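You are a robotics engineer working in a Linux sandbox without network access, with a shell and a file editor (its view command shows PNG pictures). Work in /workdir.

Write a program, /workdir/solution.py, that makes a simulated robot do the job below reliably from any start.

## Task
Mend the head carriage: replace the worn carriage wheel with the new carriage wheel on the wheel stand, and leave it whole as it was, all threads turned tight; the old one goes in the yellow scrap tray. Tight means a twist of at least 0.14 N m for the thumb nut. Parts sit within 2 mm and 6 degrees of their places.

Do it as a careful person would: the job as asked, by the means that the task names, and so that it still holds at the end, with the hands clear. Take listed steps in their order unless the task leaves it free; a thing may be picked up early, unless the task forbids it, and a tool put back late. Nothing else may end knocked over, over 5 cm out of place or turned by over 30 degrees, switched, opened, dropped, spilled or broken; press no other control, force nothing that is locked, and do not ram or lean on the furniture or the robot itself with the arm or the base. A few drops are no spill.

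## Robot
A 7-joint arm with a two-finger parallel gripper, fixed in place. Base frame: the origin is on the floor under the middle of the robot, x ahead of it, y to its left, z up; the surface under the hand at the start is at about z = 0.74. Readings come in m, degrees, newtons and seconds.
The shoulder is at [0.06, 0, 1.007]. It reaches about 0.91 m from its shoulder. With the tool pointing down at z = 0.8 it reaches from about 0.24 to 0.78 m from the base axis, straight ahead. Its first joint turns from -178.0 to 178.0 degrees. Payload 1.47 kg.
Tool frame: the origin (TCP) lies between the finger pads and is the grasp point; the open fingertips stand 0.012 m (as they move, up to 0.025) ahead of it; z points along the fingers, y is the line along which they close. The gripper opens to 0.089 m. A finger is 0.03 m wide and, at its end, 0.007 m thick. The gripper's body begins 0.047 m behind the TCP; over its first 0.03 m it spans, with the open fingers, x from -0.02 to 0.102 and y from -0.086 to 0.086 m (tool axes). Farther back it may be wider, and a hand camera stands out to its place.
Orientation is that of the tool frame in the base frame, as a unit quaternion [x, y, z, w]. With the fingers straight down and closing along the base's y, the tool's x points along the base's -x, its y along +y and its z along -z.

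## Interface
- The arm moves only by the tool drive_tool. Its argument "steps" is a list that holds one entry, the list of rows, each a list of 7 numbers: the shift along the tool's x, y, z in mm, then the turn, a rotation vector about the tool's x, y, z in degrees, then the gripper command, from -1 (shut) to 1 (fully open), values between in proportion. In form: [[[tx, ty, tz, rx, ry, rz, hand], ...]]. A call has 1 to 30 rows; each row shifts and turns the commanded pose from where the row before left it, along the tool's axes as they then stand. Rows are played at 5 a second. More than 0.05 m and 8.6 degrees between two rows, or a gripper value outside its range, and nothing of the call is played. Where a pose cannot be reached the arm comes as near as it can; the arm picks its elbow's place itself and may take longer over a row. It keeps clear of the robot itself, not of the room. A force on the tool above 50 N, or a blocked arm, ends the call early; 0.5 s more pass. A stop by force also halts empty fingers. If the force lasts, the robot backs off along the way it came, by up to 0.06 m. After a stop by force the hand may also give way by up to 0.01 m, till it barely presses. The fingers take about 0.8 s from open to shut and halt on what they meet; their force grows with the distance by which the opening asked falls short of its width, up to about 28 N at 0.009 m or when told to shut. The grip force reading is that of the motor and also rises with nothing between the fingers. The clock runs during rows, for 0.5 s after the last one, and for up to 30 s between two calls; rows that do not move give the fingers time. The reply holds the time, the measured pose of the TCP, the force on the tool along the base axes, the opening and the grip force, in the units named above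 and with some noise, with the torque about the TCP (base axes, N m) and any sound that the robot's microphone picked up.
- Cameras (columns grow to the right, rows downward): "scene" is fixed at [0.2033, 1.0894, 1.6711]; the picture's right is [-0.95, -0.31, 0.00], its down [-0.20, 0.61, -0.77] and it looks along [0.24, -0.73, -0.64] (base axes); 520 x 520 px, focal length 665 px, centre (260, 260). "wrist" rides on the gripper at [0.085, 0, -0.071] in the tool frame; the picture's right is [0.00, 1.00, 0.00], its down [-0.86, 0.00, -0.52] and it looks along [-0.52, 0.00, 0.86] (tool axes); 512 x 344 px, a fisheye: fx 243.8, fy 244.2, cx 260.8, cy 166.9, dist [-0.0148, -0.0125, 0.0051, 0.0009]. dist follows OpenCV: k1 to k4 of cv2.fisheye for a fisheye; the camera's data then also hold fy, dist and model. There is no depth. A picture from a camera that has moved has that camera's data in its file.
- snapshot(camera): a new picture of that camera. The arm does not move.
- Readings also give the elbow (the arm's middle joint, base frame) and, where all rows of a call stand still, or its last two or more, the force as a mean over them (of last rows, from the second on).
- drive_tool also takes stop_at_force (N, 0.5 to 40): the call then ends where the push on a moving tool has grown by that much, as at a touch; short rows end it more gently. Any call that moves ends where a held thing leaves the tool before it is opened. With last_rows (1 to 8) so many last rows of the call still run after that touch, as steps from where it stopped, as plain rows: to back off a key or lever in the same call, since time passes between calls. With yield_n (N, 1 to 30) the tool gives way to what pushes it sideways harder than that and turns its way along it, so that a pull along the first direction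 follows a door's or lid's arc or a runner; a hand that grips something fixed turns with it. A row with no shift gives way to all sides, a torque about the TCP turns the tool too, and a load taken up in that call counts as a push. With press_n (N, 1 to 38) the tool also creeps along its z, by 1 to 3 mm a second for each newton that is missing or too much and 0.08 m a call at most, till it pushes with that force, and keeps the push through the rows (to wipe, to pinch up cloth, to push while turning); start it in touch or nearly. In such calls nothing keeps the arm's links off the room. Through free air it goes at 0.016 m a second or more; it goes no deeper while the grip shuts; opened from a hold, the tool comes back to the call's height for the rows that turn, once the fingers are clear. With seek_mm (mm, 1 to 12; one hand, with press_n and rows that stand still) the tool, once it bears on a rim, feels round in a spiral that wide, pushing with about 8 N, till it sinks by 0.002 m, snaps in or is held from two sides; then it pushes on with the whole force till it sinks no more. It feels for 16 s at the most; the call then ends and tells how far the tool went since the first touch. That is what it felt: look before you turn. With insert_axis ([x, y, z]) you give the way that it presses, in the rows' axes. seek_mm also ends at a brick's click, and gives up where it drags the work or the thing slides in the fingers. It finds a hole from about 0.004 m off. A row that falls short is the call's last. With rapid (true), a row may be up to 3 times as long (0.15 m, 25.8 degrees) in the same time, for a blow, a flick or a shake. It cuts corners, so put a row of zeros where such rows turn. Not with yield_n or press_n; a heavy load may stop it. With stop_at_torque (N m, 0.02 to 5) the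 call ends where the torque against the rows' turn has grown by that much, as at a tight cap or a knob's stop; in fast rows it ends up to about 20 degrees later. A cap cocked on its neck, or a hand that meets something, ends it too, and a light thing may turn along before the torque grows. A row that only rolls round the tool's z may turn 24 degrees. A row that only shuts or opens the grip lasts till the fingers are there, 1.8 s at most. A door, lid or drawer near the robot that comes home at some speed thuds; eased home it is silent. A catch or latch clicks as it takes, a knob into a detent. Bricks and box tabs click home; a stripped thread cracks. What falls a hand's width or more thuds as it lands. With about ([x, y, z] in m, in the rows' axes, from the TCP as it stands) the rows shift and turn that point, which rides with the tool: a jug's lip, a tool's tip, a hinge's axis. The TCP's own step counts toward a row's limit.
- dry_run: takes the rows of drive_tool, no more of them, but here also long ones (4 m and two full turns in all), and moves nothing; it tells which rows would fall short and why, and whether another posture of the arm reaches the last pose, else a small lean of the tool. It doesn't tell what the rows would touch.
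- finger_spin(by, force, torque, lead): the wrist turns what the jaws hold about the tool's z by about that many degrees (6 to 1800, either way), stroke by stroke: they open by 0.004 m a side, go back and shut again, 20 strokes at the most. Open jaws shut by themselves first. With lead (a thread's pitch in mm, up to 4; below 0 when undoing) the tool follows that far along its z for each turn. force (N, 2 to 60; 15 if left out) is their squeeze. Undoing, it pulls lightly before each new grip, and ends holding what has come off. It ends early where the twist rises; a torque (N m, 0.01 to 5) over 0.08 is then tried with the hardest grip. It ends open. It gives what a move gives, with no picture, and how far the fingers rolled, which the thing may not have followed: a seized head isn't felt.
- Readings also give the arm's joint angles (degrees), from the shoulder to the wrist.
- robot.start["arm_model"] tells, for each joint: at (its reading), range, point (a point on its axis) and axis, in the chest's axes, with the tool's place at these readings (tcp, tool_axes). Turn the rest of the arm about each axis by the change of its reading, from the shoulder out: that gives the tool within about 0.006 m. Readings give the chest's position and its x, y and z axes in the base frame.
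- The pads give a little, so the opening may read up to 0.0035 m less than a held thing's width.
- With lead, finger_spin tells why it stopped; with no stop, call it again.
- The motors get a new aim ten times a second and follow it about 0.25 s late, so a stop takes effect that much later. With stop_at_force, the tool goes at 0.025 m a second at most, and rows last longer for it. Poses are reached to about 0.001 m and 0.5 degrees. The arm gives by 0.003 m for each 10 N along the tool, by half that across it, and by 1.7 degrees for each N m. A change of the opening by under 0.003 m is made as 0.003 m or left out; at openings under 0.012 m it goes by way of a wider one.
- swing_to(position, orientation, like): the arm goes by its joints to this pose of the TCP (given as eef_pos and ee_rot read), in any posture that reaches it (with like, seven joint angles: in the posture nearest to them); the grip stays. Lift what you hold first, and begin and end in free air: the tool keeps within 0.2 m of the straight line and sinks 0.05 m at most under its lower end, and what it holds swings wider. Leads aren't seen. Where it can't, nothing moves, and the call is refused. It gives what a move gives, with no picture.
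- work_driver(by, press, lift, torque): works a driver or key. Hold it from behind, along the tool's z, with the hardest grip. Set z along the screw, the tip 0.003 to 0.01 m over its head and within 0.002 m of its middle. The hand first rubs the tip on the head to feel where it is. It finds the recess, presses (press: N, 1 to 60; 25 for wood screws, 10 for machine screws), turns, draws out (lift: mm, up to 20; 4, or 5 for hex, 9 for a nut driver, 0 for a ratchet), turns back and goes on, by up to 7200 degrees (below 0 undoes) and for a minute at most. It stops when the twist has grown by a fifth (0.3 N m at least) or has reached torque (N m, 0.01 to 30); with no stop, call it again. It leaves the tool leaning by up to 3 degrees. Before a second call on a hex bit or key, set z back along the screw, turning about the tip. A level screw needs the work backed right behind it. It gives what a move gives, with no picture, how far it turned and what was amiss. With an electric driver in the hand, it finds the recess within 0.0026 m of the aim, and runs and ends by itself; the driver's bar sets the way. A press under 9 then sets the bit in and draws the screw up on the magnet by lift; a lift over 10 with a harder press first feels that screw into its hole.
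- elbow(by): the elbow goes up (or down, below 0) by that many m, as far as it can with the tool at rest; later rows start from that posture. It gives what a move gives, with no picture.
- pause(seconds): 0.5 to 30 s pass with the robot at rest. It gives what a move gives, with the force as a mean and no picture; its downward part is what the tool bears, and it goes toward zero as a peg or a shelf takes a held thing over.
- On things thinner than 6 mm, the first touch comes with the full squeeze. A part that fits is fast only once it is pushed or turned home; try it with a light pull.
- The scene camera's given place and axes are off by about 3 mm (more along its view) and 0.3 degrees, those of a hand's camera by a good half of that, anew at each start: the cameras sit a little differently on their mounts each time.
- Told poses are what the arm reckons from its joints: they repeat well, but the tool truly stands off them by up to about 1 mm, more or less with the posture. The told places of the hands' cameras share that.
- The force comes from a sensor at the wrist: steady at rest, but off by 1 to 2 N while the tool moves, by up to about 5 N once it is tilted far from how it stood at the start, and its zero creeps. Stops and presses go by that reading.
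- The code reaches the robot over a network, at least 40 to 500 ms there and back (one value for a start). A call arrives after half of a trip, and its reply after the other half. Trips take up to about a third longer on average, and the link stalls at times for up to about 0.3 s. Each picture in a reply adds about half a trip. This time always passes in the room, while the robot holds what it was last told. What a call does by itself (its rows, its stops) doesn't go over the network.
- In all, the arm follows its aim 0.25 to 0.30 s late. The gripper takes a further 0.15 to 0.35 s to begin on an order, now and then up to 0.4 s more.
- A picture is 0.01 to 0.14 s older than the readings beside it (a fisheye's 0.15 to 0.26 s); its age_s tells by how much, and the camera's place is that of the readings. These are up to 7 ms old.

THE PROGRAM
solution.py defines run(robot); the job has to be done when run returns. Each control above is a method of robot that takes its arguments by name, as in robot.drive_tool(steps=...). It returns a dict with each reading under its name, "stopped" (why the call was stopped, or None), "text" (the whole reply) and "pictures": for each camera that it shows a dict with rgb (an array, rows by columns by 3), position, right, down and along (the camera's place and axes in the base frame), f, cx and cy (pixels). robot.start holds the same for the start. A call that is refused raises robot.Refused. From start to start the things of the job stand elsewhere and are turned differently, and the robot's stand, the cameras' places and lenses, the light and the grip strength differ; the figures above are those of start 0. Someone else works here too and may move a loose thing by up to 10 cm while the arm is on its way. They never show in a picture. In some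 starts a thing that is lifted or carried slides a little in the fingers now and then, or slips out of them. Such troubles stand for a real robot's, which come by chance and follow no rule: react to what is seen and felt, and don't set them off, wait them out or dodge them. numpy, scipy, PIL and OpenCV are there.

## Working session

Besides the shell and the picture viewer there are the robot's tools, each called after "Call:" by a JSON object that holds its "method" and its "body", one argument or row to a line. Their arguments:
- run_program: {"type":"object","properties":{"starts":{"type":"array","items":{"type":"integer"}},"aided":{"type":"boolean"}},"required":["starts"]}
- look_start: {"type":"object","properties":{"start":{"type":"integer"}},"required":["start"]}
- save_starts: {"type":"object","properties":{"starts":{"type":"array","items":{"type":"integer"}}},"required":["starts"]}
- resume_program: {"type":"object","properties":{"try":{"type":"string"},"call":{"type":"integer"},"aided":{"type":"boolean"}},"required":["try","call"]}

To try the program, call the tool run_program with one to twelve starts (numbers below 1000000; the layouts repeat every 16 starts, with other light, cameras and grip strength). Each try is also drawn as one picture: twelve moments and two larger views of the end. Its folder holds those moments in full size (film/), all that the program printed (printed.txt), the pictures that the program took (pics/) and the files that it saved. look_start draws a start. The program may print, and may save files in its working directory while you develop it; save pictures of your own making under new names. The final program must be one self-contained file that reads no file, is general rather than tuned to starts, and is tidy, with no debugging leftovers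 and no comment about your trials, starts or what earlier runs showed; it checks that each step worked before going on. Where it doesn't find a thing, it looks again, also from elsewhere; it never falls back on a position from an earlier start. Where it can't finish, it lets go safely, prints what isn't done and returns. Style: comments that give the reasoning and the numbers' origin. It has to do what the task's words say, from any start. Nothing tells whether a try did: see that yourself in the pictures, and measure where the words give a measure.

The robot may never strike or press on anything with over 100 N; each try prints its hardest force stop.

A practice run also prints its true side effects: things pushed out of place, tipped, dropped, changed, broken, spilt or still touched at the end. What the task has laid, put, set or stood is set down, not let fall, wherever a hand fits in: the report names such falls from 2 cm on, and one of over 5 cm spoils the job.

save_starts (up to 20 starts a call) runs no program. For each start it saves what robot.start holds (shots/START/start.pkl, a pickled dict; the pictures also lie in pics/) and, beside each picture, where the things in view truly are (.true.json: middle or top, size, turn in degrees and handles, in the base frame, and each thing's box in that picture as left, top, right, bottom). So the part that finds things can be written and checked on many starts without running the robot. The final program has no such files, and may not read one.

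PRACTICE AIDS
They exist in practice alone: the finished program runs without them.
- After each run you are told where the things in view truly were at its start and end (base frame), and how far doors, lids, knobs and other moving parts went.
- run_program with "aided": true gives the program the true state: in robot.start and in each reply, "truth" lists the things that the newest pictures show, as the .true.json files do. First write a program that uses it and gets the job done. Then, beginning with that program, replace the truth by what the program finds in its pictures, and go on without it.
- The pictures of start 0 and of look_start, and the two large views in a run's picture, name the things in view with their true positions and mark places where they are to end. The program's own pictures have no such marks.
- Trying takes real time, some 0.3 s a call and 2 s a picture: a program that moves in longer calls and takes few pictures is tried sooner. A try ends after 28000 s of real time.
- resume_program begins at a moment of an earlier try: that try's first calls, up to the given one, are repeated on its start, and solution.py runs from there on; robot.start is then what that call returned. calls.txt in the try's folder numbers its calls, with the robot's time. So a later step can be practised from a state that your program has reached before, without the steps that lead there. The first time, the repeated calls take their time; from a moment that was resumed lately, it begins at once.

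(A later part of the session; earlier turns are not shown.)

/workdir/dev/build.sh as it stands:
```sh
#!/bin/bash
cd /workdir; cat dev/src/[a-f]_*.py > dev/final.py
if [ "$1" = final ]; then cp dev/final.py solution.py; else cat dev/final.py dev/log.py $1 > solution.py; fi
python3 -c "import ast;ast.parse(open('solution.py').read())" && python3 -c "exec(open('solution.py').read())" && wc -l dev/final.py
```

View /workdir/runs/026_start1057/film.png

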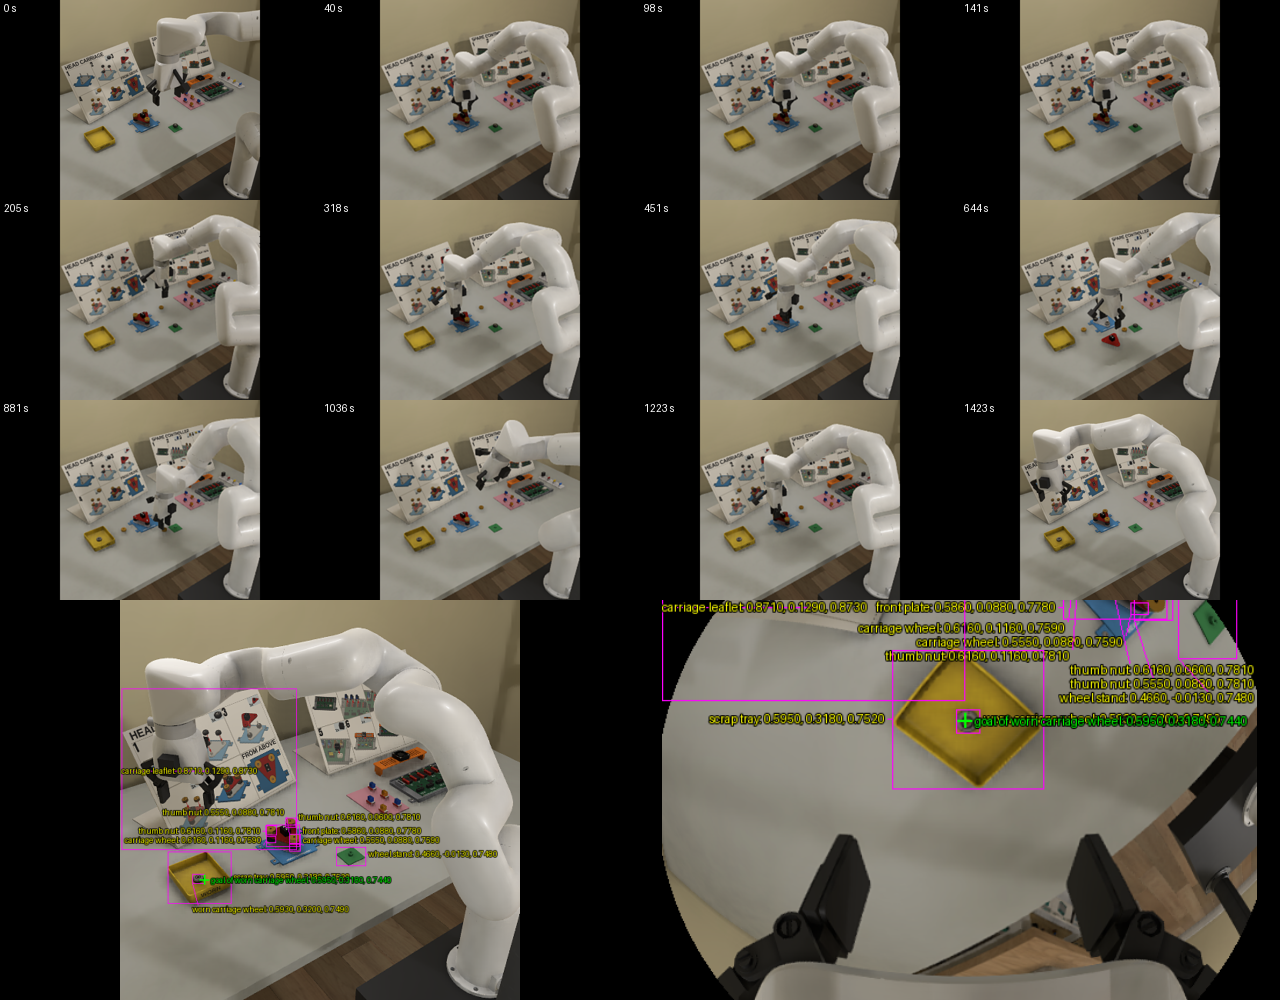

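```bash
cd /workdir; for s in 1057 1046; do echo == $s; grep -n -B4 -A1 '^## Trying' runs/026_start$s/log.txt | cut -c1-210; done; for s in 16 1019 1087; do echo == $s; grep -n -B6 '^## Trying' runs/026_start$s/log.txt | grep -E 'seen_grip|##' | cut -c1-200; done
```

```text
== 1057
76-> park
77-> carry_over [ 0.5895 -0.0226  0.75  ] [-2.4  0.   0. ]
78-      drive3 c54 t185 [0.6161 0.059  0.7993] [-20.5  -0.1   0.2] F [-0.6, 0.1, -0.4] Tz 0.0 w 0.024 j [13, -8, 32] {'stop_at_force': 12} 
79-      drive6 c55 t187 [ 0.5897 -0.0224  0.7993] [-2.5 -0.2  0.2] F [-0.7, 0.0, 0.4] Tz 0.0 w 0.0 j [14, -8, 5]  stopped in row 6: the held thing left the tool; the commanded pose is 
80:## Trying again: the part slipped out of the fingers.
81-> free_hand
--
231-> park
232-> carry_over [0.4795 0.0854 0.75  ] [-3.5  0.   0. ]
233-      drive2 c163 t537 [0.5562 0.0865 0.794 ] [30.1 -0.2 -0.3] F [-1.0, 0.6, -0.3] Tz 0.0 w 0.0237 j [18, -9, -14] {'stop_at_force': 12} 
234-      drive6 c164 t539 [0.4791 0.0856 0.7944] [-3.6 -0.1  0.2] F [-0.6, 0.3, 0.3] Tz 0.0 w 0.0 j [15, -3, 17]  stopped in row 6: the held thing left the tool; the commanded pose is 
235:## Trying again: the part slipped out of the fingers.
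236-> free_hand
--
361-< pick_up True cpu 0.2
362-> carry_over [0.5938 0.3206 0.7492] [30.9  0.   0. ]
363-      drive10 c260 t677 [0.5552 0.0874 0.7896] [ 9.9 -0.   0.1] F [-0.5, 0.5, 0.1] Tz 0.0 w 0.0237 j [34, -18, 13] {'stop_at_force': 12} 
364-      drive13 c261 t678 [0.5681 0.167  0.7883] [17.1  0.1 -0.1] F [-0.3, 0.1, 0.0] Tz -0.01 w 0.0 j [34, -22, 16]  stopped in row 5: the held thing left the tool; the commanded pose is 
365:## Trying again: the part slipped out of the fingers.
366-> free_hand
== 1046
236-      drive1 c168 t597 [0.6051 0.0381 0.7941] [29.7 -0.2 -0.2] F [-0.1, 0.3, -0.3] Tz 0.01 w 0.0243 j [29, -18, -13] {'stop_at_force': 12} 
237-      drive5 c169 t599 [0.5309 0.0377 0.7938] [ 4.8  0.2 -0.3] F [0.1, 0.0, -0.5] Tz 0.02 w 0.0243 j [27, -11, 8]  
238-> set_down [0.531  0.0378 0.7499] [4.6 0.  0. ]
239-      drive9 c170 t600 [0.5306 0.0376 0.7737] [4.8 0.  0. ] F [0.1, -0.2, -0.4] Tz 0.02 w 0.0 j [26, -13, 9] {'stop_at_force': 4} stopped in row 5: the held thing left the tool; the commanded pose is 
240:## Trying again: the part slipped out of the fingers.
241-> free_hand
--
390-      drive7 c287 t796 [0.6056 0.0393 0.7882] [30.  -0.3 -0.1] F [0.1, 0.1, -0.1] Tz 0.02 w 0.0239 j [25, -16, -15]  
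391-> seen_grip
392-      snap 54 call 288
393-< seen_grip [-0.0018 -0.0009  0.0005] [0. 0. 0.] cpu 0.1
394:## Trying again: the new wheel has slid in the fingers.
395-> free_hand
--
495-      drive9 c367 t930 [0.6432 0.039  0.8049] [-0.3 -0.1  0. ] F [-0.1, 0.6, -0.6] Tz 0.02 w 0.0179 j [1, -1, 5]  
496-> seen_grip
497-      snap 74 call 368
498-< seen_grip [ 0.0033 -0.0003 -0.0006] [0. 0. 0.] cpu 0.1
499:## Trying again: the front plate has slid in the fingers.
500-> free_hand
== 16
677-> seen_grip
679-< seen_grip [ 0.0012  0.0002 -0.0001] [0. 0. 0.] cpu 0.1
680:## Trying again: the thumb nut has slid in the fingers.
== 1019
594-> seen_grip
596-< seen_grip [-0.0004 -0.001  -0.0003] [0. 0. 0.] cpu 0.1
597:## Trying again: the thumb nut has slid in the fingers.
== 1087
588-> seen_grip
590-< seen_grip [ 0.0013 -0.0005 -0.0007] [0. 0. 0.] cpu 0.0
591:## Trying again: the thumb nut has slid in the fingers.
```

```bash
cd /workdir; dev/build.sh final; cp solution.py dev/final_v1.py; grep -nE "truth|open\(|pickle|import " solution.py; md5sum solution.py
```

```text
1378 dev/final.py
12:from dataclasses import dataclass, field, replace
13:from functools import partial
14:from itertools import chain, islice
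16:import cv2
17:import numpy as np
18:from scipy import ndimage
19:from scipy.optimize import least_squares, minimize
20:from scipy.spatial.transform import Rotation
270ab5ab18e1ab221f363ede7cb509b7  solution.py
```

Call:
{"method": "run_program", "body": {
  "starts": [2000,2001,2002,2003,2004,2005,2006,2007,2008,2009,2010,2011]
}}

```text
start 2000: the program ran to its end; ended at 1550 s after 570 calls; force stops 0; side effects: none; picture: runs/027_start2000/film.png
truly, at the start (base frame, m): carriage wheel middle [0.566, 0.11, 0.759], turned -90.0 degrees; carriage wheel middle [0.403, -0.022, 0.757], turned -59.0 degrees; front plate middle [0.536, 0.138, 0.778], turned -90.0 degrees; thumb nut middle [0.566, 0.166, 0.78], turned -90.0 degrees; thumb nut middle [0.566, 0.11, 0.78], turned -90.0 degrees; thumb nut middle [0.505, 0.138, 0.78], turned -90.0 degrees; worn carriage wheel middle [0.505, 0.138, 0.759], turned -90.0 degrees; yellow scrap tray top [0.545, 0.368, 0.744], turned -90.0 degrees; scrap tray middle [0.545, 0.368, 0.752], turned -90.0 degrees; wheel stand middle [0.403, -0.022, 0.748], turned -59.0 degrees
truly, at the end (base frame, m): carriage wheel middle [0.566, 0.166, 0.759], turned -90.0 degrees; carriage wheel middle [0.566, 0.11, 0.759], turned -90.0 degrees; carriage wheel middle [0.505, 0.138, 0.759], turned -39.0 degrees; front plate middle [0.536, 0.137, 0.778], turned -90.0 degrees; thumb nut middle [0.566, 0.166, 0.781], turned -108.0 degrees; thumb nut middle [0.566, 0.11, 0.781], turned -92.0 degrees; thumb nut middle [0.505, 0.138, 0.781], turned -119.0 degrees; worn carriage wheel middle [0.545, 0.372, 0.749], turned -72.0 degrees; yellow scrap tray top [0.545, 0.368, 0.744], turned -90.0 degrees; scrap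 tray middle [0.545, 0.368, 0.752], turned -90.0 degrees; carriage leaflet middle [0.885, 0.215, 0.873], turned -97.0 degrees
Thumb nut 3 holds 0.21 N m.
Thumb nut 2 holds 0.24 N m.
Thumb nut 1 holds 0.23 N m.
The new wheel is in, the carriage is whole and tight, the worn wheel is in the tray.

start 2001: the program ran to its end; ended at 1377 s after 577 calls; force stops 0; side effects: none; picture: runs/027_start2001/film.png
truly, at the start (base frame, m): carriage wheel middle [0.616, 0.116, 0.759], turned -90.0 degrees; carriage wheel middle [0.466, -0.012, 0.757], turned -91.0 degrees; front plate middle [0.586, 0.088, 0.778], turned -90.0 degrees; thumb nut middle [0.616, 0.116, 0.78], turned -90.0 degrees; thumb nut middle [0.616, 0.06, 0.78], turned -90.0 degrees; thumb nut middle [0.555, 0.088, 0.78], turned -90.0 degrees; worn carriage wheel middle [0.555, 0.088, 0.759], turned -90.0 degrees; yellow scrap tray top [0.595, 0.318, 0.744], turned -90.0 degrees; gold stepper driver middle [0.558, -0.195, 0.755], turned -90.0 degrees; blue stepper driver middle [0.558, -0.245, 0.755], turned -90.0 degrees; blue stepper driver middle [0.61, -0.195, 0.755], turned -90.0 degrees; gold stepper driver middle [0.61, -0.245, 0.755], turned -90.0 degrees; antistatic mat middle [0.61, -0.22, 0.742], turned -90.0 degrees; wheel stand middle [0.466, -0.012, 0.748], turned -91.0 degrees; blue stepper driver middle [0.662, -0.245, 0.755], turned -90.0 degrees
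truly, at the end (base frame, m): carriage wheel middle [0.616, 0.116, 0.759], turned -90.0 degrees; carriage wheel middle [0.616, 0.06, 0.759], turned -90.0 degrees; carriage wheel middle [0.555, 0.088, 0.759], turned -61.0 degrees; front plate middle [0.585, 0.088, 0.778], turned -90.0 degrees; thumb nut middle [0.616, 0.116, 0.781], turned -99.0 degrees; thumb nut middle [0.616, 0.06, 0.781], turned -103.0 degrees; thumb nut middle [0.555, 0.088, 0.781], turned -112.0 degrees; worn carriage wheel middle [0.596, 0.321, 0.749], turned -69.0 degrees; yellow scrap tray top [0.595, 0.318, 0.744], turned -90.0 degrees; scrap tray middle [0.595, 0.318, 0.752], turned -90.0 degrees; carriage leaflet middle [0.871, 0.129, 0.873], turned -77.0 degrees; wheel stand middle [0.466, -0.012, 0.748], turned -91.0 degrees
Thumb nut 3 holds 0.21 N m.
Thumb nut 2 holds 0.21 N m.
Thumb nut 1 holds 0.22 N m.
The new wheel is in, the carriage is whole and tight, the worn wheel is in the tray.

start 2002: the program ran to its end; ended at 1506 s after 681 calls; force stops 0; side effects: none; picture: runs/027_start2002/film.png
truly, at the start (base frame, m): carriage wheel middle [0.766, 0.016, 0.759], turned -90.0 degrees; carriage wheel middle [0.619, -0.117, 0.757], turned -107.0 degrees; front plate middle [0.736, -0.012, 0.778], turned -90.0 degrees; thumb nut middle [0.766, 0.016, 0.78], turned -90.0 degrees; thumb nut middle [0.766, -0.04, 0.78], turned -90.0 degrees; thumb nut middle [0.705, -0.012, 0.78], turned -90.0 degrees; worn carriage wheel middle [0.705, -0.012, 0.759], turned -90.0 degrees; yellow scrap tray top [0.745, 0.218, 0.744], turned -90.0 degrees; wheel stand middle [0.619, -0.117, 0.748], turned -107.0 degrees
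truly, at the end (base frame, m): carriage wheel middle [0.766, 0.016, 0.759], turned -90.0 degrees; carriage wheel middle [0.706, -0.012, 0.759], turned -73.0 degrees; front plate middle [0.736, -0.012, 0.778], turned -90.0 degrees; thumb nut middle [0.766, 0.016, 0.781], turned -105.0 degrees; thumb nut middle [0.766, -0.04, 0.781], turned -81.0 degrees; thumb nut middle [0.705, -0.012, 0.78], turned -166.0 degrees; worn carriage wheel middle [0.744, 0.221, 0.749], turned 146.0 degrees; yellow scrap tray top [0.745, 0.218, 0.744], turned -90.0 degrees; scrap tray middle [0.745, 0.218, 0.752], turned -90.0 degrees; carriage leaflet middle [1.015, 0.026, 0.873], turned -81.0 degrees; wheel stand middle [0.619, -0.117, 0.748], turned -107.0 degrees
Trying again: the part slipped out of the fingers.
Trying again: the part slipped out of the fingers.
Thumb nut 3 holds 0.22 N m.
Thumb nut 2 holds 0.21 N m.
Thumb nut 1 holds 0.22 N m.
The new wheel is in, the carriage is whole and tight, the worn wheel is in the tray.

start 2003: the program ran to its end; ended at 1504 s after 589 calls; force stops 0; side effects: none; picture: runs/027_start2003/film.png
truly, at the start (base frame, m): carriage wheel middle [0.716, 0.166, 0.759], turned -90.0 degrees; carriage wheel middle [0.7, 0.017, 0.757], turned -103.0 degrees; front plate middle [0.686, 0.138, 0.778], turned -90.0 degrees; thumb nut middle [0.716, 0.166, 0.78], turned -90.0 degrees; thumb nut middle [0.716, 0.11, 0.78], turned -90.0 degrees; thumb nut middle [0.655, 0.138, 0.78], turned -90.0 degrees; worn carriage wheel middle [0.655, 0.138, 0.759], turned -90.0 degrees; yellow scrap tray top [0.695, 0.368, 0.744], turned -90.0 degrees; gold stepper driver middle [0.658, -0.145, 0.755], turned -90.0 degrees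; blue stepper driver middle [0.658, -0.195, 0.755], turned -90.0 degrees; wheel stand middle [0.7, 0.017, 0.748], turned -103.0 degrees
truly, at the end (base frame, m): carriage wheel middle [0.716, 0.166, 0.759], turned -90.0 degrees; carriage wheel middle [0.655, 0.138, 0.759], turned -83.0 degrees; front plate middle [0.685, 0.138, 0.778], turned -90.0 degrees; thumb nut middle [0.716, 0.166, 0.78], turned -115.0 degrees; thumb nut middle [0.716, 0.11, 0.781], turned -88.0 degrees; thumb nut middle [0.655, 0.138, 0.781], turned -109.0 degrees; worn carriage wheel middle [0.695, 0.37, 0.749], turned -71.0 degrees; yellow scrap tray top [0.695, 0.368, 0.744], turned -90.0 degrees; scrap tray middle [0.695, 0.368, 0.752], turned -90.0 degrees; carriage leaflet middle [0.906, 0.215, 0.873], turned -83.0 degrees; wheel stand middle [0.7, 0.017, 0.748], turned -103.0 degrees
Thumb nut 3 holds 0.23 N m.
Thumb nut 2 holds 0.24 N m.
Thumb nut 1 holds 0.21 N m.
The new wheel is in, the carriage is whole and tight, the worn wheel is in the tray.

start 2004: the program ran to its end; ended at 1449 s after 592 calls; force stops 0; side effects: none; picture: runs/027_start2004/film.png
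truly, at the start (base frame, m): carriage wheel middle [0.666, 0.066, 0.759], turned -90.0 degrees; carriage wheel middle [0.523, -0.087, 0.757], turned -115.0 degrees; front plate middle [0.636, 0.038, 0.778], turned -90.0 degrees; thumb nut middle [0.666, 0.066, 0.78], turned -90.0 degrees; thumb nut middle [0.666, 0.01, 0.78], turned -90.0 degrees; thumb nut middle [0.605, 0.038, 0.78], turned -90.0 degrees; worn carriage wheel middle [0.605, 0.038, 0.759], turned -90.0 degrees; yellow scrap tray top [0.645, 0.268, 0.744], turned -90.0 degrees; wheel stand middle [0.523, -0.087, 0.748], turned -115.0 degrees; scrap tray middle [0.645, 0.268, 0.752], turned -90.0 degrees; carriage leaflet middle [0.84, 0.051, 0.873], turned -92.0 degrees; gold stepper driver middle [0.608, -0.245, 0.755], turned -90.0 degrees; blue stepper driver middle [0.66, -0.245, 0.755], turned -90.0 degrees
truly, at the end (base frame, m): carriage wheel middle [0.666, 0.066, 0.759], turned -90.0 degrees; carriage wheel middle [0.606, 0.038, 0.759], turned -76.0 degrees; front plate middle [0.635, 0.038, 0.778], turned -90.0 degrees; thumb nut middle [0.666, 0.066, 0.781], turned -111.0 degrees; thumb nut middle [0.666, 0.01, 0.781], turned 29.0 degrees; thumb nut middle [0.605, 0.038, 0.78], turned -102.0 degrees; worn carriage wheel middle [0.644, 0.27, 0.749], turned -65.0 degrees; yellow scrap tray top [0.645, 0.268, 0.744], turned -90.0 degrees; scrap tray middle [0.645, 0.268, 0.752], turned -90.0 degrees; carriage leaflet middle [0.84, 0.051, 0.873], turned -92.0 degrees; wheel stand middle [0.523, -0.087, 0.748], turned -115.0 degrees
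Trying again: the new wheel has slid in the fingers.
Thumb nut 3 holds 0.23 N m.
Thumb nut 2 holds 0.21 N m.
Thumb nut 1 holds 0.22 N m.
The new wheel is in, the carriage is whole and tight, the worn wheel is in the tray.

start 2005: the program ran to its end; ended at 1487 s after 582 calls; force stops 0; side effects: none; picture: runs/027_start2005/film.png
truly, at the start (base frame, m): carriage wheel middle [0.716, 0.06, 0.759], turned -90.0 degrees; carriage wheel middle [0.658, -0.082, 0.757], turned -105.0 degrees; front plate middle [0.686, 0.088, 0.778], turned -90.0 degrees; thumb nut middle [0.716, 0.116, 0.78], turned -90.0 degrees; thumb nut middle [0.716, 0.06, 0.78], turned -90.0 degrees; thumb nut middle [0.655, 0.088, 0.78], turned -90.0 degrees; worn carriage wheel middle [0.655, 0.088, 0.759], turned -90.0 degrees; yellow scrap tray top [0.695, 0.318, 0.744], turned -90.0 degrees; scrap tray middle [0.695, 0.318, 0.752], turned -90.0 degrees
truly, at the end (base frame, m): carriage wheel middle [0.716, 0.116, 0.759], turned -90.0 degrees; carriage wheel middle [0.716, 0.059, 0.759], turned -90.0 degrees; carriage wheel middle [0.656, 0.088, 0.759], turned -65.0 degrees; front plate middle [0.686, 0.087, 0.778], turned -90.0 degrees; thumb nut middle [0.716, 0.116, 0.781], turned -98.0 degrees; thumb nut middle [0.716, 0.06, 0.781], turned -92.0 degrees; thumb nut middle [0.655, 0.088, 0.781], turned -116.0 degrees; worn carriage wheel middle [0.696, 0.321, 0.749], turned -74.0 degrees; yellow scrap tray top [0.695, 0.318, 0.744], turned -90.0 degrees; scrap tray middle [0.695, 0.318, 0.752], turned -90.0 degrees; carriage leaflet middle [0.95, 0.126, 0.873], turned -85.0 degrees; wheel stand middle [0.658, -0.082, 0.748], turned -105.0 degrees
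Thumb nut 3 holds 0.21 N m.
Thumb nut 2 holds 0.21 N m.
Thumb nut 1 holds 0.22 N m.
The new wheel is in, the carriage is whole and tight, the worn wheel is in the tray.

start 2006: the program ran to its end; ended at 1535 s after 687 calls; force stops 0; side effects: none; picture: runs/027_start2006/film.png
truly, at the start (base frame, m): carriage wheel middle [0.666, 0.066, 0.759], turned -90.0 degrees; carriage wheel middle [0.666, 0.01, 0.759], turned -90.0 degrees; carriage wheel middle [0.628, -0.079, 0.757], turned -65.0 degrees; front plate middle [0.636, 0.038, 0.778], turned -90.0 degrees; thumb nut middle [0.666, 0.066, 0.78], turned -90.0 degrees; thumb nut middle [0.666, 0.01, 0.78], turned -90.0 degrees; thumb nut middle [0.605, 0.038, 0.78], turned -90.0 degrees; worn carriage wheel middle [0.605, 0.038, 0.759], turned -90.0 degrees; yellow scrap tray top [0.645, 0.268, 0.744], turned -90.0 degrees; blue stepper driver middle [0.608, -0.295, 0.755], turned -90.0 degrees; gold stepper driver middle [0.608, -0.245, 0.755], turned -90.0 degrees; gold stepper driver middle [0.66, -0.295, 0.755], turned -90.0 degrees; blue stepper driver middle [0.66, -0.245, 0.755], turned -90.0 degrees; antistatic mat middle [0.66, -0.27, 0.742], turned -90.0 degrees; blue stepper driver middle [0.712, -0.295, 0.755], turned -90.0 degrees; wheel stand middle [0.628, -0.079, 0.748], turned -65.0 degrees
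truly, at the end (base frame, m): carriage wheel middle [0.666, 0.066, 0.759], turned -90.0 degrees; carriage wheel middle [0.605, 0.038, 0.759], turned -30.0 degrees; front plate middle [0.635, 0.038, 0.778], turned -90.0 degrees; thumb nut middle [0.666, 0.066, 0.781], turned -109.0 degrees; thumb nut middle [0.666, 0.01, 0.781], turned -82.0 degrees; thumb nut middle [0.605, 0.038, 0.781], turned -98.0 degrees; worn carriage wheel middle [0.645, 0.272, 0.749], turned -66.0 degrees; yellow scrap tray top [0.645, 0.268, 0.744], turned -90.0 degrees; scrap tray middle [0.645, 0.268, 0.752], turned -90.0 degrees; carriage leaflet middle [0.941, 0.021, 0.873], turned -103.0 degrees; wheel stand middle [0.628, -0.079, 0.748], turned -65.0 degrees
Thumb nut 3 holds 0.22 N m.
Thumb nut 2 holds 0.22 N m.
Trying again: the thumb nut has slid in the fingers.
Trying again: the thread did not catch.
Trying again: the thread did not catch.
Thumb nut 1 holds 0.21 N m.
The new wheel is in, the carriage is whole and tight, the worn wheel is in the tray.

start 2007: the program ran to its end; ended at 1363 s after 573 calls; force stops 0; side effects: none; picture: runs/027_start2007/film.png
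truly, at the start (base frame, m): carriage wheel middle [0.716, 0.166, 0.759], turned -90.0 degrees; carriage wheel middle [0.628, -0.023, 0.757], turned -113.0 degrees; front plate middle [0.686, 0.138, 0.778], turned -90.0 degrees; thumb nut middle [0.716, 0.166, 0.78], turned -90.0 degrees; thumb nut middle [0.716, 0.11, 0.78], turned -90.0 degrees; thumb nut middle [0.655, 0.138, 0.78], turned -90.0 degrees; worn carriage wheel middle [0.655, 0.138, 0.759], turned -90.0 degrees; yellow scrap tray top [0.695, 0.368, 0.744], turned -90.0 degrees; scrap tray middle [0.695, 0.368, 0.752], turned -90.0 degrees
truly, at the end (base frame, m): carriage wheel middle [0.716, 0.166, 0.759], turned -90.0 degrees; carriage wheel middle [0.655, 0.138, 0.759], turned -83.0 degrees; front plate middle [0.686, 0.138, 0.778], turned -90.0 degrees; thumb nut middle [0.716, 0.166, 0.781], turned -108.0 degrees; thumb nut middle [0.716, 0.11, 0.781], turned -98.0 degrees; thumb nut middle [0.655, 0.138, 0.781], turned -108.0 degrees; worn carriage wheel middle [0.693, 0.371, 0.749], turned -71.0 degrees; yellow scrap tray top [0.695, 0.367, 0.744], turned -90.0 degrees; scrap tray middle [0.695, 0.367, 0.752], turned -90.0 degrees; carriage leaflet middle [0.927, 0.226, 0.873], turned -76.0 degrees; wheel stand middle [0.628, -0.023, 0.748], turned -113.0 degrees
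Thumb nut 3 holds 0.21 N m.
Thumb nut 2 holds 0.22 N m.
Thumb nut 1 holds 0.22 N m.
The new wheel is in, the carriage is whole and tight, the worn wheel is in the tray.

start 2008: the program ran to its end; ended at 1641 s after 691 calls; force stops 0; side effects: none; picture: runs/027_start2008/film.png
truly, at the start (base frame, m): carriage wheel middle [0.716, 0.016, 0.759], turned -90.0 degrees; carriage wheel middle [0.782, -0.16, 0.757], turned -105.0 degrees; front plate middle [0.686, -0.012, 0.778], turned -90.0 degrees; thumb nut middle [0.716, 0.016, 0.78], turned -90.0 degrees; thumb nut middle [0.716, -0.04, 0.78], turned -90.0 degrees; thumb nut middle [0.655, -0.012, 0.78], turned -90.0 degrees; worn carriage wheel middle [0.655, -0.012, 0.759], turned -90.0 degrees; yellow scrap tray top [0.695, 0.218, 0.744], turned -90.0 degrees; gold stepper driver middle [0.658, -0.295, 0.755], turned -90.0 degrees; blue stepper driver middle [0.658, -0.345, 0.755], turned -90.0 degrees; blue stepper driver middle [0.71, -0.295, 0.755], turned -90.0 degrees; gold stepper driver middle [0.71, -0.345, 0.755], turned -90.0 degrees
truly, at the end (base frame, m): carriage wheel middle [0.716, 0.016, 0.759], turned -90.0 degrees; carriage wheel middle [0.655, -0.012, 0.759], turned -34.0 degrees; front plate middle [0.685, -0.012, 0.778], turned -90.0 degrees; thumb nut middle [0.716, 0.016, 0.781], turned -93.0 degrees; thumb nut middle [0.716, -0.04, 0.781], turned 75.0 degrees; thumb nut middle [0.655, -0.012, 0.781], turned -101.0 degrees; worn carriage wheel middle [0.693, 0.222, 0.749], turned -70.0 degrees; yellow scrap tray top [0.695, 0.218, 0.744], turned -90.0 degrees; scrap tray middle [0.695, 0.218, 0.752], turned -90.0 degrees; carriage leaflet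 middle [1.022, -0.055, 0.873], turned -97.0 degrees; wheel stand middle [0.782, -0.16, 0.748], turned -105.0 degrees
Trying again: the part slipped out of the fingers.
Thumb nut 3 holds 0.22 N m.
Thumb nut 2 holds 0.21 N m.
Thumb nut 1 holds 0.21 N m.
The new wheel is in, the carriage is whole and tight, the worn wheel is in the tray.

start 2009: the program ran to its end; ended at 1476 s after 559 calls; force stops 0; side effects: none; picture: runs/027_start2009/film.png
truly, at the start (base frame, m): carriage wheel middle [0.616, 0.066, 0.759], turned -90.0 degrees; carriage wheel middle [0.65, -0.086, 0.757], turned -74.0 degrees; front plate middle [0.586, 0.038, 0.778], turned -90.0 degrees; thumb nut middle [0.616, 0.066, 0.78], turned -90.0 degrees; thumb nut middle [0.616, 0.01, 0.78], turned -90.0 degrees; thumb nut middle [0.555, 0.038, 0.78], turned -90.0 degrees; worn carriage wheel middle [0.555, 0.038, 0.759], turned -90.0 degrees; yellow scrap tray top [0.595, 0.268, 0.744], turned -90.0 degrees; wheel stand middle [0.65, -0.086, 0.748], turned -74.0 degrees; gold stepper driver middle [0.558, -0.245, 0.755], turned -90.0 degrees; blue stepper driver middle [0.61, -0.245, 0.755], turned -90.0 degrees
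truly, at the end (base frame, m): carriage wheel middle [0.616, 0.066, 0.759], turned -90.0 degrees; carriage wheel middle [0.555, 0.038, 0.759], turned -40.0 degrees; front plate middle [0.585, 0.038, 0.778], turned -90.0 degrees; thumb nut middle [0.616, 0.066, 0.781], turned -107.0 degrees; thumb nut middle [0.616, 0.01, 0.781], turned -73.0 degrees; thumb nut middle [0.555, 0.038, 0.781], turned -104.0 degrees; worn carriage wheel middle [0.599, 0.27, 0.749], turned -64.0 degrees; yellow scrap tray top [0.595, 0.268, 0.744], turned -90.0 degrees; scrap tray middle [0.595, 0.268, 0.752], turned -90.0 degrees; carriage leaflet middle [0.895, 0.108, 0.873], turned -74.0 degrees; wheel stand middle [0.65, -0.087, 0.748], turned -74.0 degrees
Thumb nut 3 holds 0.21 N m.
Thumb nut 2 holds 0.23 N m.
Thumb nut 1 holds 0.22 N m.
The new wheel is in, the carriage is whole and tight, the worn wheel is in the tray.

start 2010: the program ran to its end; ended at 1420 s after 573 calls; force stops 0; side effects: none; picture: runs/027_start2010/film.png
truly, at the start (base frame, m): carriage wheel middle [0.666, 0.016, 0.759], turned -90.0 degrees; carriage wheel middle [0.582, -0.135, 0.757], turned -57.0 degrees; front plate middle [0.636, -0.012, 0.778], turned -90.0 degrees; thumb nut middle [0.666, 0.016, 0.78], turned -90.0 degrees; thumb nut middle [0.666, -0.04, 0.78], turned -90.0 degrees; thumb nut middle [0.605, -0.012, 0.78], turned -90.0 degrees; worn carriage wheel middle [0.605, -0.012, 0.759], turned -90.0 degrees; yellow scrap tray top [0.645, 0.218, 0.744], turned -90.0 degrees; wheel stand middle [0.582, -0.135, 0.748], turned -57.0 degrees; gold stepper driver middle [0.608, -0.295, 0.755], turned -90.0 degrees; blue stepper driver middle [0.608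, -0.345, 0.755], turned -90.0 degrees; blue stepper driver middle [0.66, -0.295, 0.755], turned -90.0 degrees; gold stepper driver middle [0.66, -0.345, 0.755], turned -90.0 degrees; antistatic mat middle [0.66, -0.32, 0.742], turned -90.0 degrees; blue stepper driver middle [0.712, -0.345, 0.755], turned -90.0 degrees
truly, at the end (base frame, m): carriage wheel middle [0.666, 0.016, 0.759], turned -90.0 degrees; carriage wheel middle [0.605, -0.012, 0.759], turned -16.0 degrees; front plate middle [0.636, -0.012, 0.778], turned -90.0 degrees; thumb nut middle [0.666, 0.016, 0.781], turned -98.0 degrees; thumb nut middle [0.666, -0.04, 0.78], turned -85.0 degrees; thumb nut middle [0.605, -0.012, 0.781], turned -101.0 degrees; worn carriage wheel middle [0.647, 0.222, 0.749], turned -69.0 degrees; yellow scrap tray top [0.645, 0.218, 0.744], turned -90.0 degrees; scrap tray middle [0.645, 0.218, 0.752], turned -90.0 degrees; carriage leaflet middle [0.959, 0.001, 0.873], turned -106.0 degrees; wheel stand middle [0.582, -0.135, 0.748], turned -57.0 degrees
Thumb nut 3 holds 0.24 N m.
Thumb nut 2 holds 0.22 N m.
Thumb nut 1 holds 0.22 N m.
The new wheel is in, the carriage is whole and tight, the worn wheel is in the tray.

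start 2011: the program ran to its end; ended at 1417 s after 626 calls; force stops 0; side effects: none; picture: runs/027_start2011/film.png
truly, at the start (base frame, m): carriage wheel middle [0.616, 0.116, 0.759], turned -90.0 degrees; carriage wheel middle [0.711, -0.085, 0.757], turned -64.0 degrees; front plate middle [0.586, 0.088, 0.778], turned -90.0 degrees; thumb nut middle [0.616, 0.116, 0.78], turned -90.0 degrees; thumb nut middle [0.616, 0.06, 0.78], turned -90.0 degrees; thumb nut middle [0.555, 0.088, 0.78], turned -90.0 degrees; worn carriage wheel middle [0.555, 0.088, 0.759], turned -90.0 degrees; yellow scrap tray top [0.595, 0.318, 0.744], turned -90.0 degrees; gold stepper driver middle [0.558, -0.195, 0.755], turned -90.0 degrees; blue stepper driver middle [0.558, -0.245, 0.755], turned -90.0 degrees; blue stepper driver middle [0.61, -0.195, 0.755], turned -90.0 degrees; gold stepper driver middle [0.61, -0.245, 0.755], turned -90.0 degrees; antistatic mat middle [0.61, -0.22, 0.742], turned -90.0 degrees; blue stepper driver middle [0.662, -0.245, 0.755], turned -90.0 degrees; wheel stand middle [0.711, -0.085, 0.748], turned -64.0 degrees
truly, at the end (base frame, m): carriage wheel middle [0.616, 0.116, 0.759], turned -90.0 degrees; carriage wheel middle [0.616, 0.06, 0.759], turned -90.0 degrees; carriage wheel middle [0.555, 0.088, 0.759], turned 41.0 degrees; front plate middle [0.585, 0.088, 0.778], turned -90.0 degrees; thumb nut middle [0.616, 0.116, 0.781], turned -95.0 degrees; thumb nut middle [0.616, 0.06, 0.78], turned -95.0 degrees; thumb nut middle [0.555, 0.088, 0.781], turned -113.0 degrees; worn carriage wheel middle [0.598, 0.322, 0.749], turned -71.0 degrees; yellow scrap tray top [0.595, 0.318, 0.744], turned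 -90.0 degrees; scrap tray middle [0.595, 0.318, 0.752], turned -90.0 degrees; carriage leaflet middle [0.883, 0.194, 0.873], turned -90.0 degrees
Trying again: the new wheel has slid in the fingers.
Thumb nut 3 holds 0.21 N m.
Thumb nut 2 holds 0.22 N m.
Trying again: the thumb nut is no longer where it was.
Thumb nut 1 holds 0.23 N m.
The new wheel is in, the carriage is whole and tight, the worn wheel is in the tray.
```

View /workdir/runs/027_start2006/film.png

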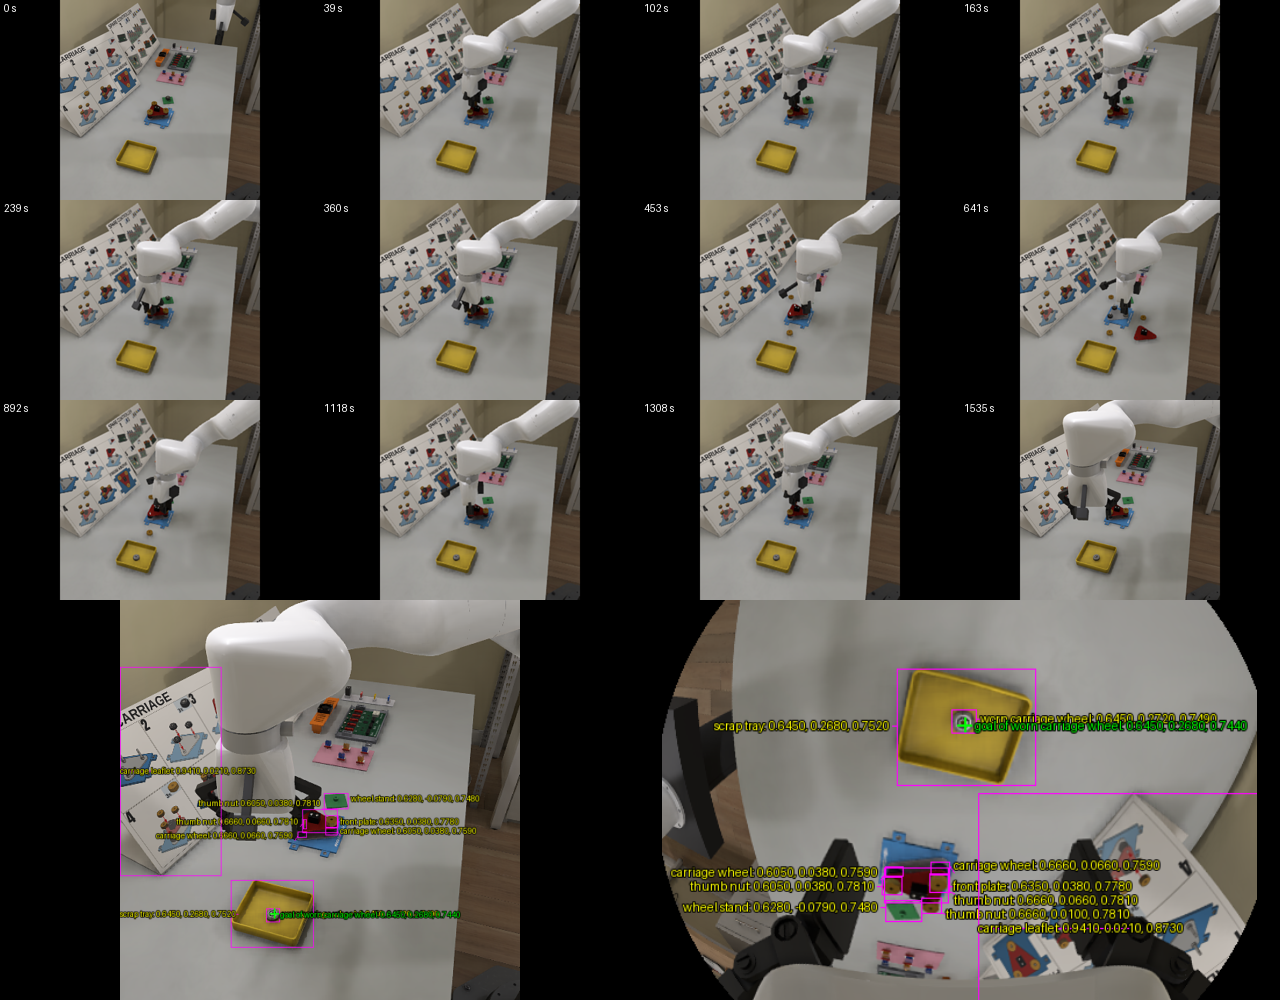

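```bash
cd /workdir; sed -n 520,660p runs/027_start2006/calls.txt | cut -c1-160 | head -60; ls runs/027_start2006 runs/027_start2006/film; ls runs/027_start2006/pics | wc -l
```

```text
520 1212.0 s snapshot
521 1212.5 s dry_run
522 1214.5 s drive_tool
523 1214.6 s snapshot
524 1214.7 s dry_run
525 1215.7 s drive_tool
526 1215.8 s snapshot
527 1215.9 s dry_run
528 1218.9 s drive_tool
529 1219.0 s snapshot
530 1219.2 s dry_run
531 1224.1 s drive_tool
532 1224.2 s snapshot
533 1226.2 s dry_run
534 1229.4 s drive_tool
535 1229.5 s snapshot
536 1230.5 s drive_tool
537 1233.4 s drive_tool
538 1234.8 s drive_tool
539 1234.8 s snapshot
540 1238.9 s drive_tool
541 1241.1 s drive_tool
542 1241.2 s snapshot
543 1242.3 s drive_tool
544 1243.3 s drive_tool
545 1244.3 s drive_tool
546 1247.5 s drive_tool
547 1250.1 s drive_tool
548 1251.3 s drive_tool
549 1251.7 s dry_run
550 1253.5 s drive_tool
551 1256.3 s drive_tool
552 1259.1 s drive_tool
553 1260.3 s drive_tool
554 1261.9 s drive_tool
555 1266.3 s drive_tool
556 1266.4 s snapshot
557 1266.9 s dry_run
558 1269.4 s drive_tool
559 1269.5 s snapshot
560 1269.7 s dry_run
561 1270.7 s drive_tool
562 1270.7 s snapshot
563 1270.9 s dry_run
564 1274.3 s drive_tool
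565 1274.3 s snapshot
566 1274.5 s dry_run
567 1279.9 s drive_tool
568 1279.9 s snapshot
569 1282.1 s dry_run
570 1288.1 s drive_tool
571 1288.1 s snapshot
572 1289.2 s drive_tool
573 1290.2 s drive_tool
574 1291.2 s drive_tool
575 1293.8 s drive_tool
576 1295.2 s drive_tool
577 1295.3 s snapshot
578 1299.4 s drive_tool
579 1302.5 s drive_tool
runs/027_start2006:
calls.txt
film
film.png
pics
printed.txt
solution.py

runs/027_start2006/film:
00_0s.png
01_39s.png
02_102s.png
03_163s.png
04_239s.png
05_360s.png
06_453s.png
07_641s.png
08_892s.png
09_1118s.png
10_1308s.png
11_1535s.png
264
```

```bash
cd /workdir; dev/build.sh; grep -l "did not catch" runs/*/log.txt
```

```text
1378 dev/final.py
runs/020_start17/log.txt
```

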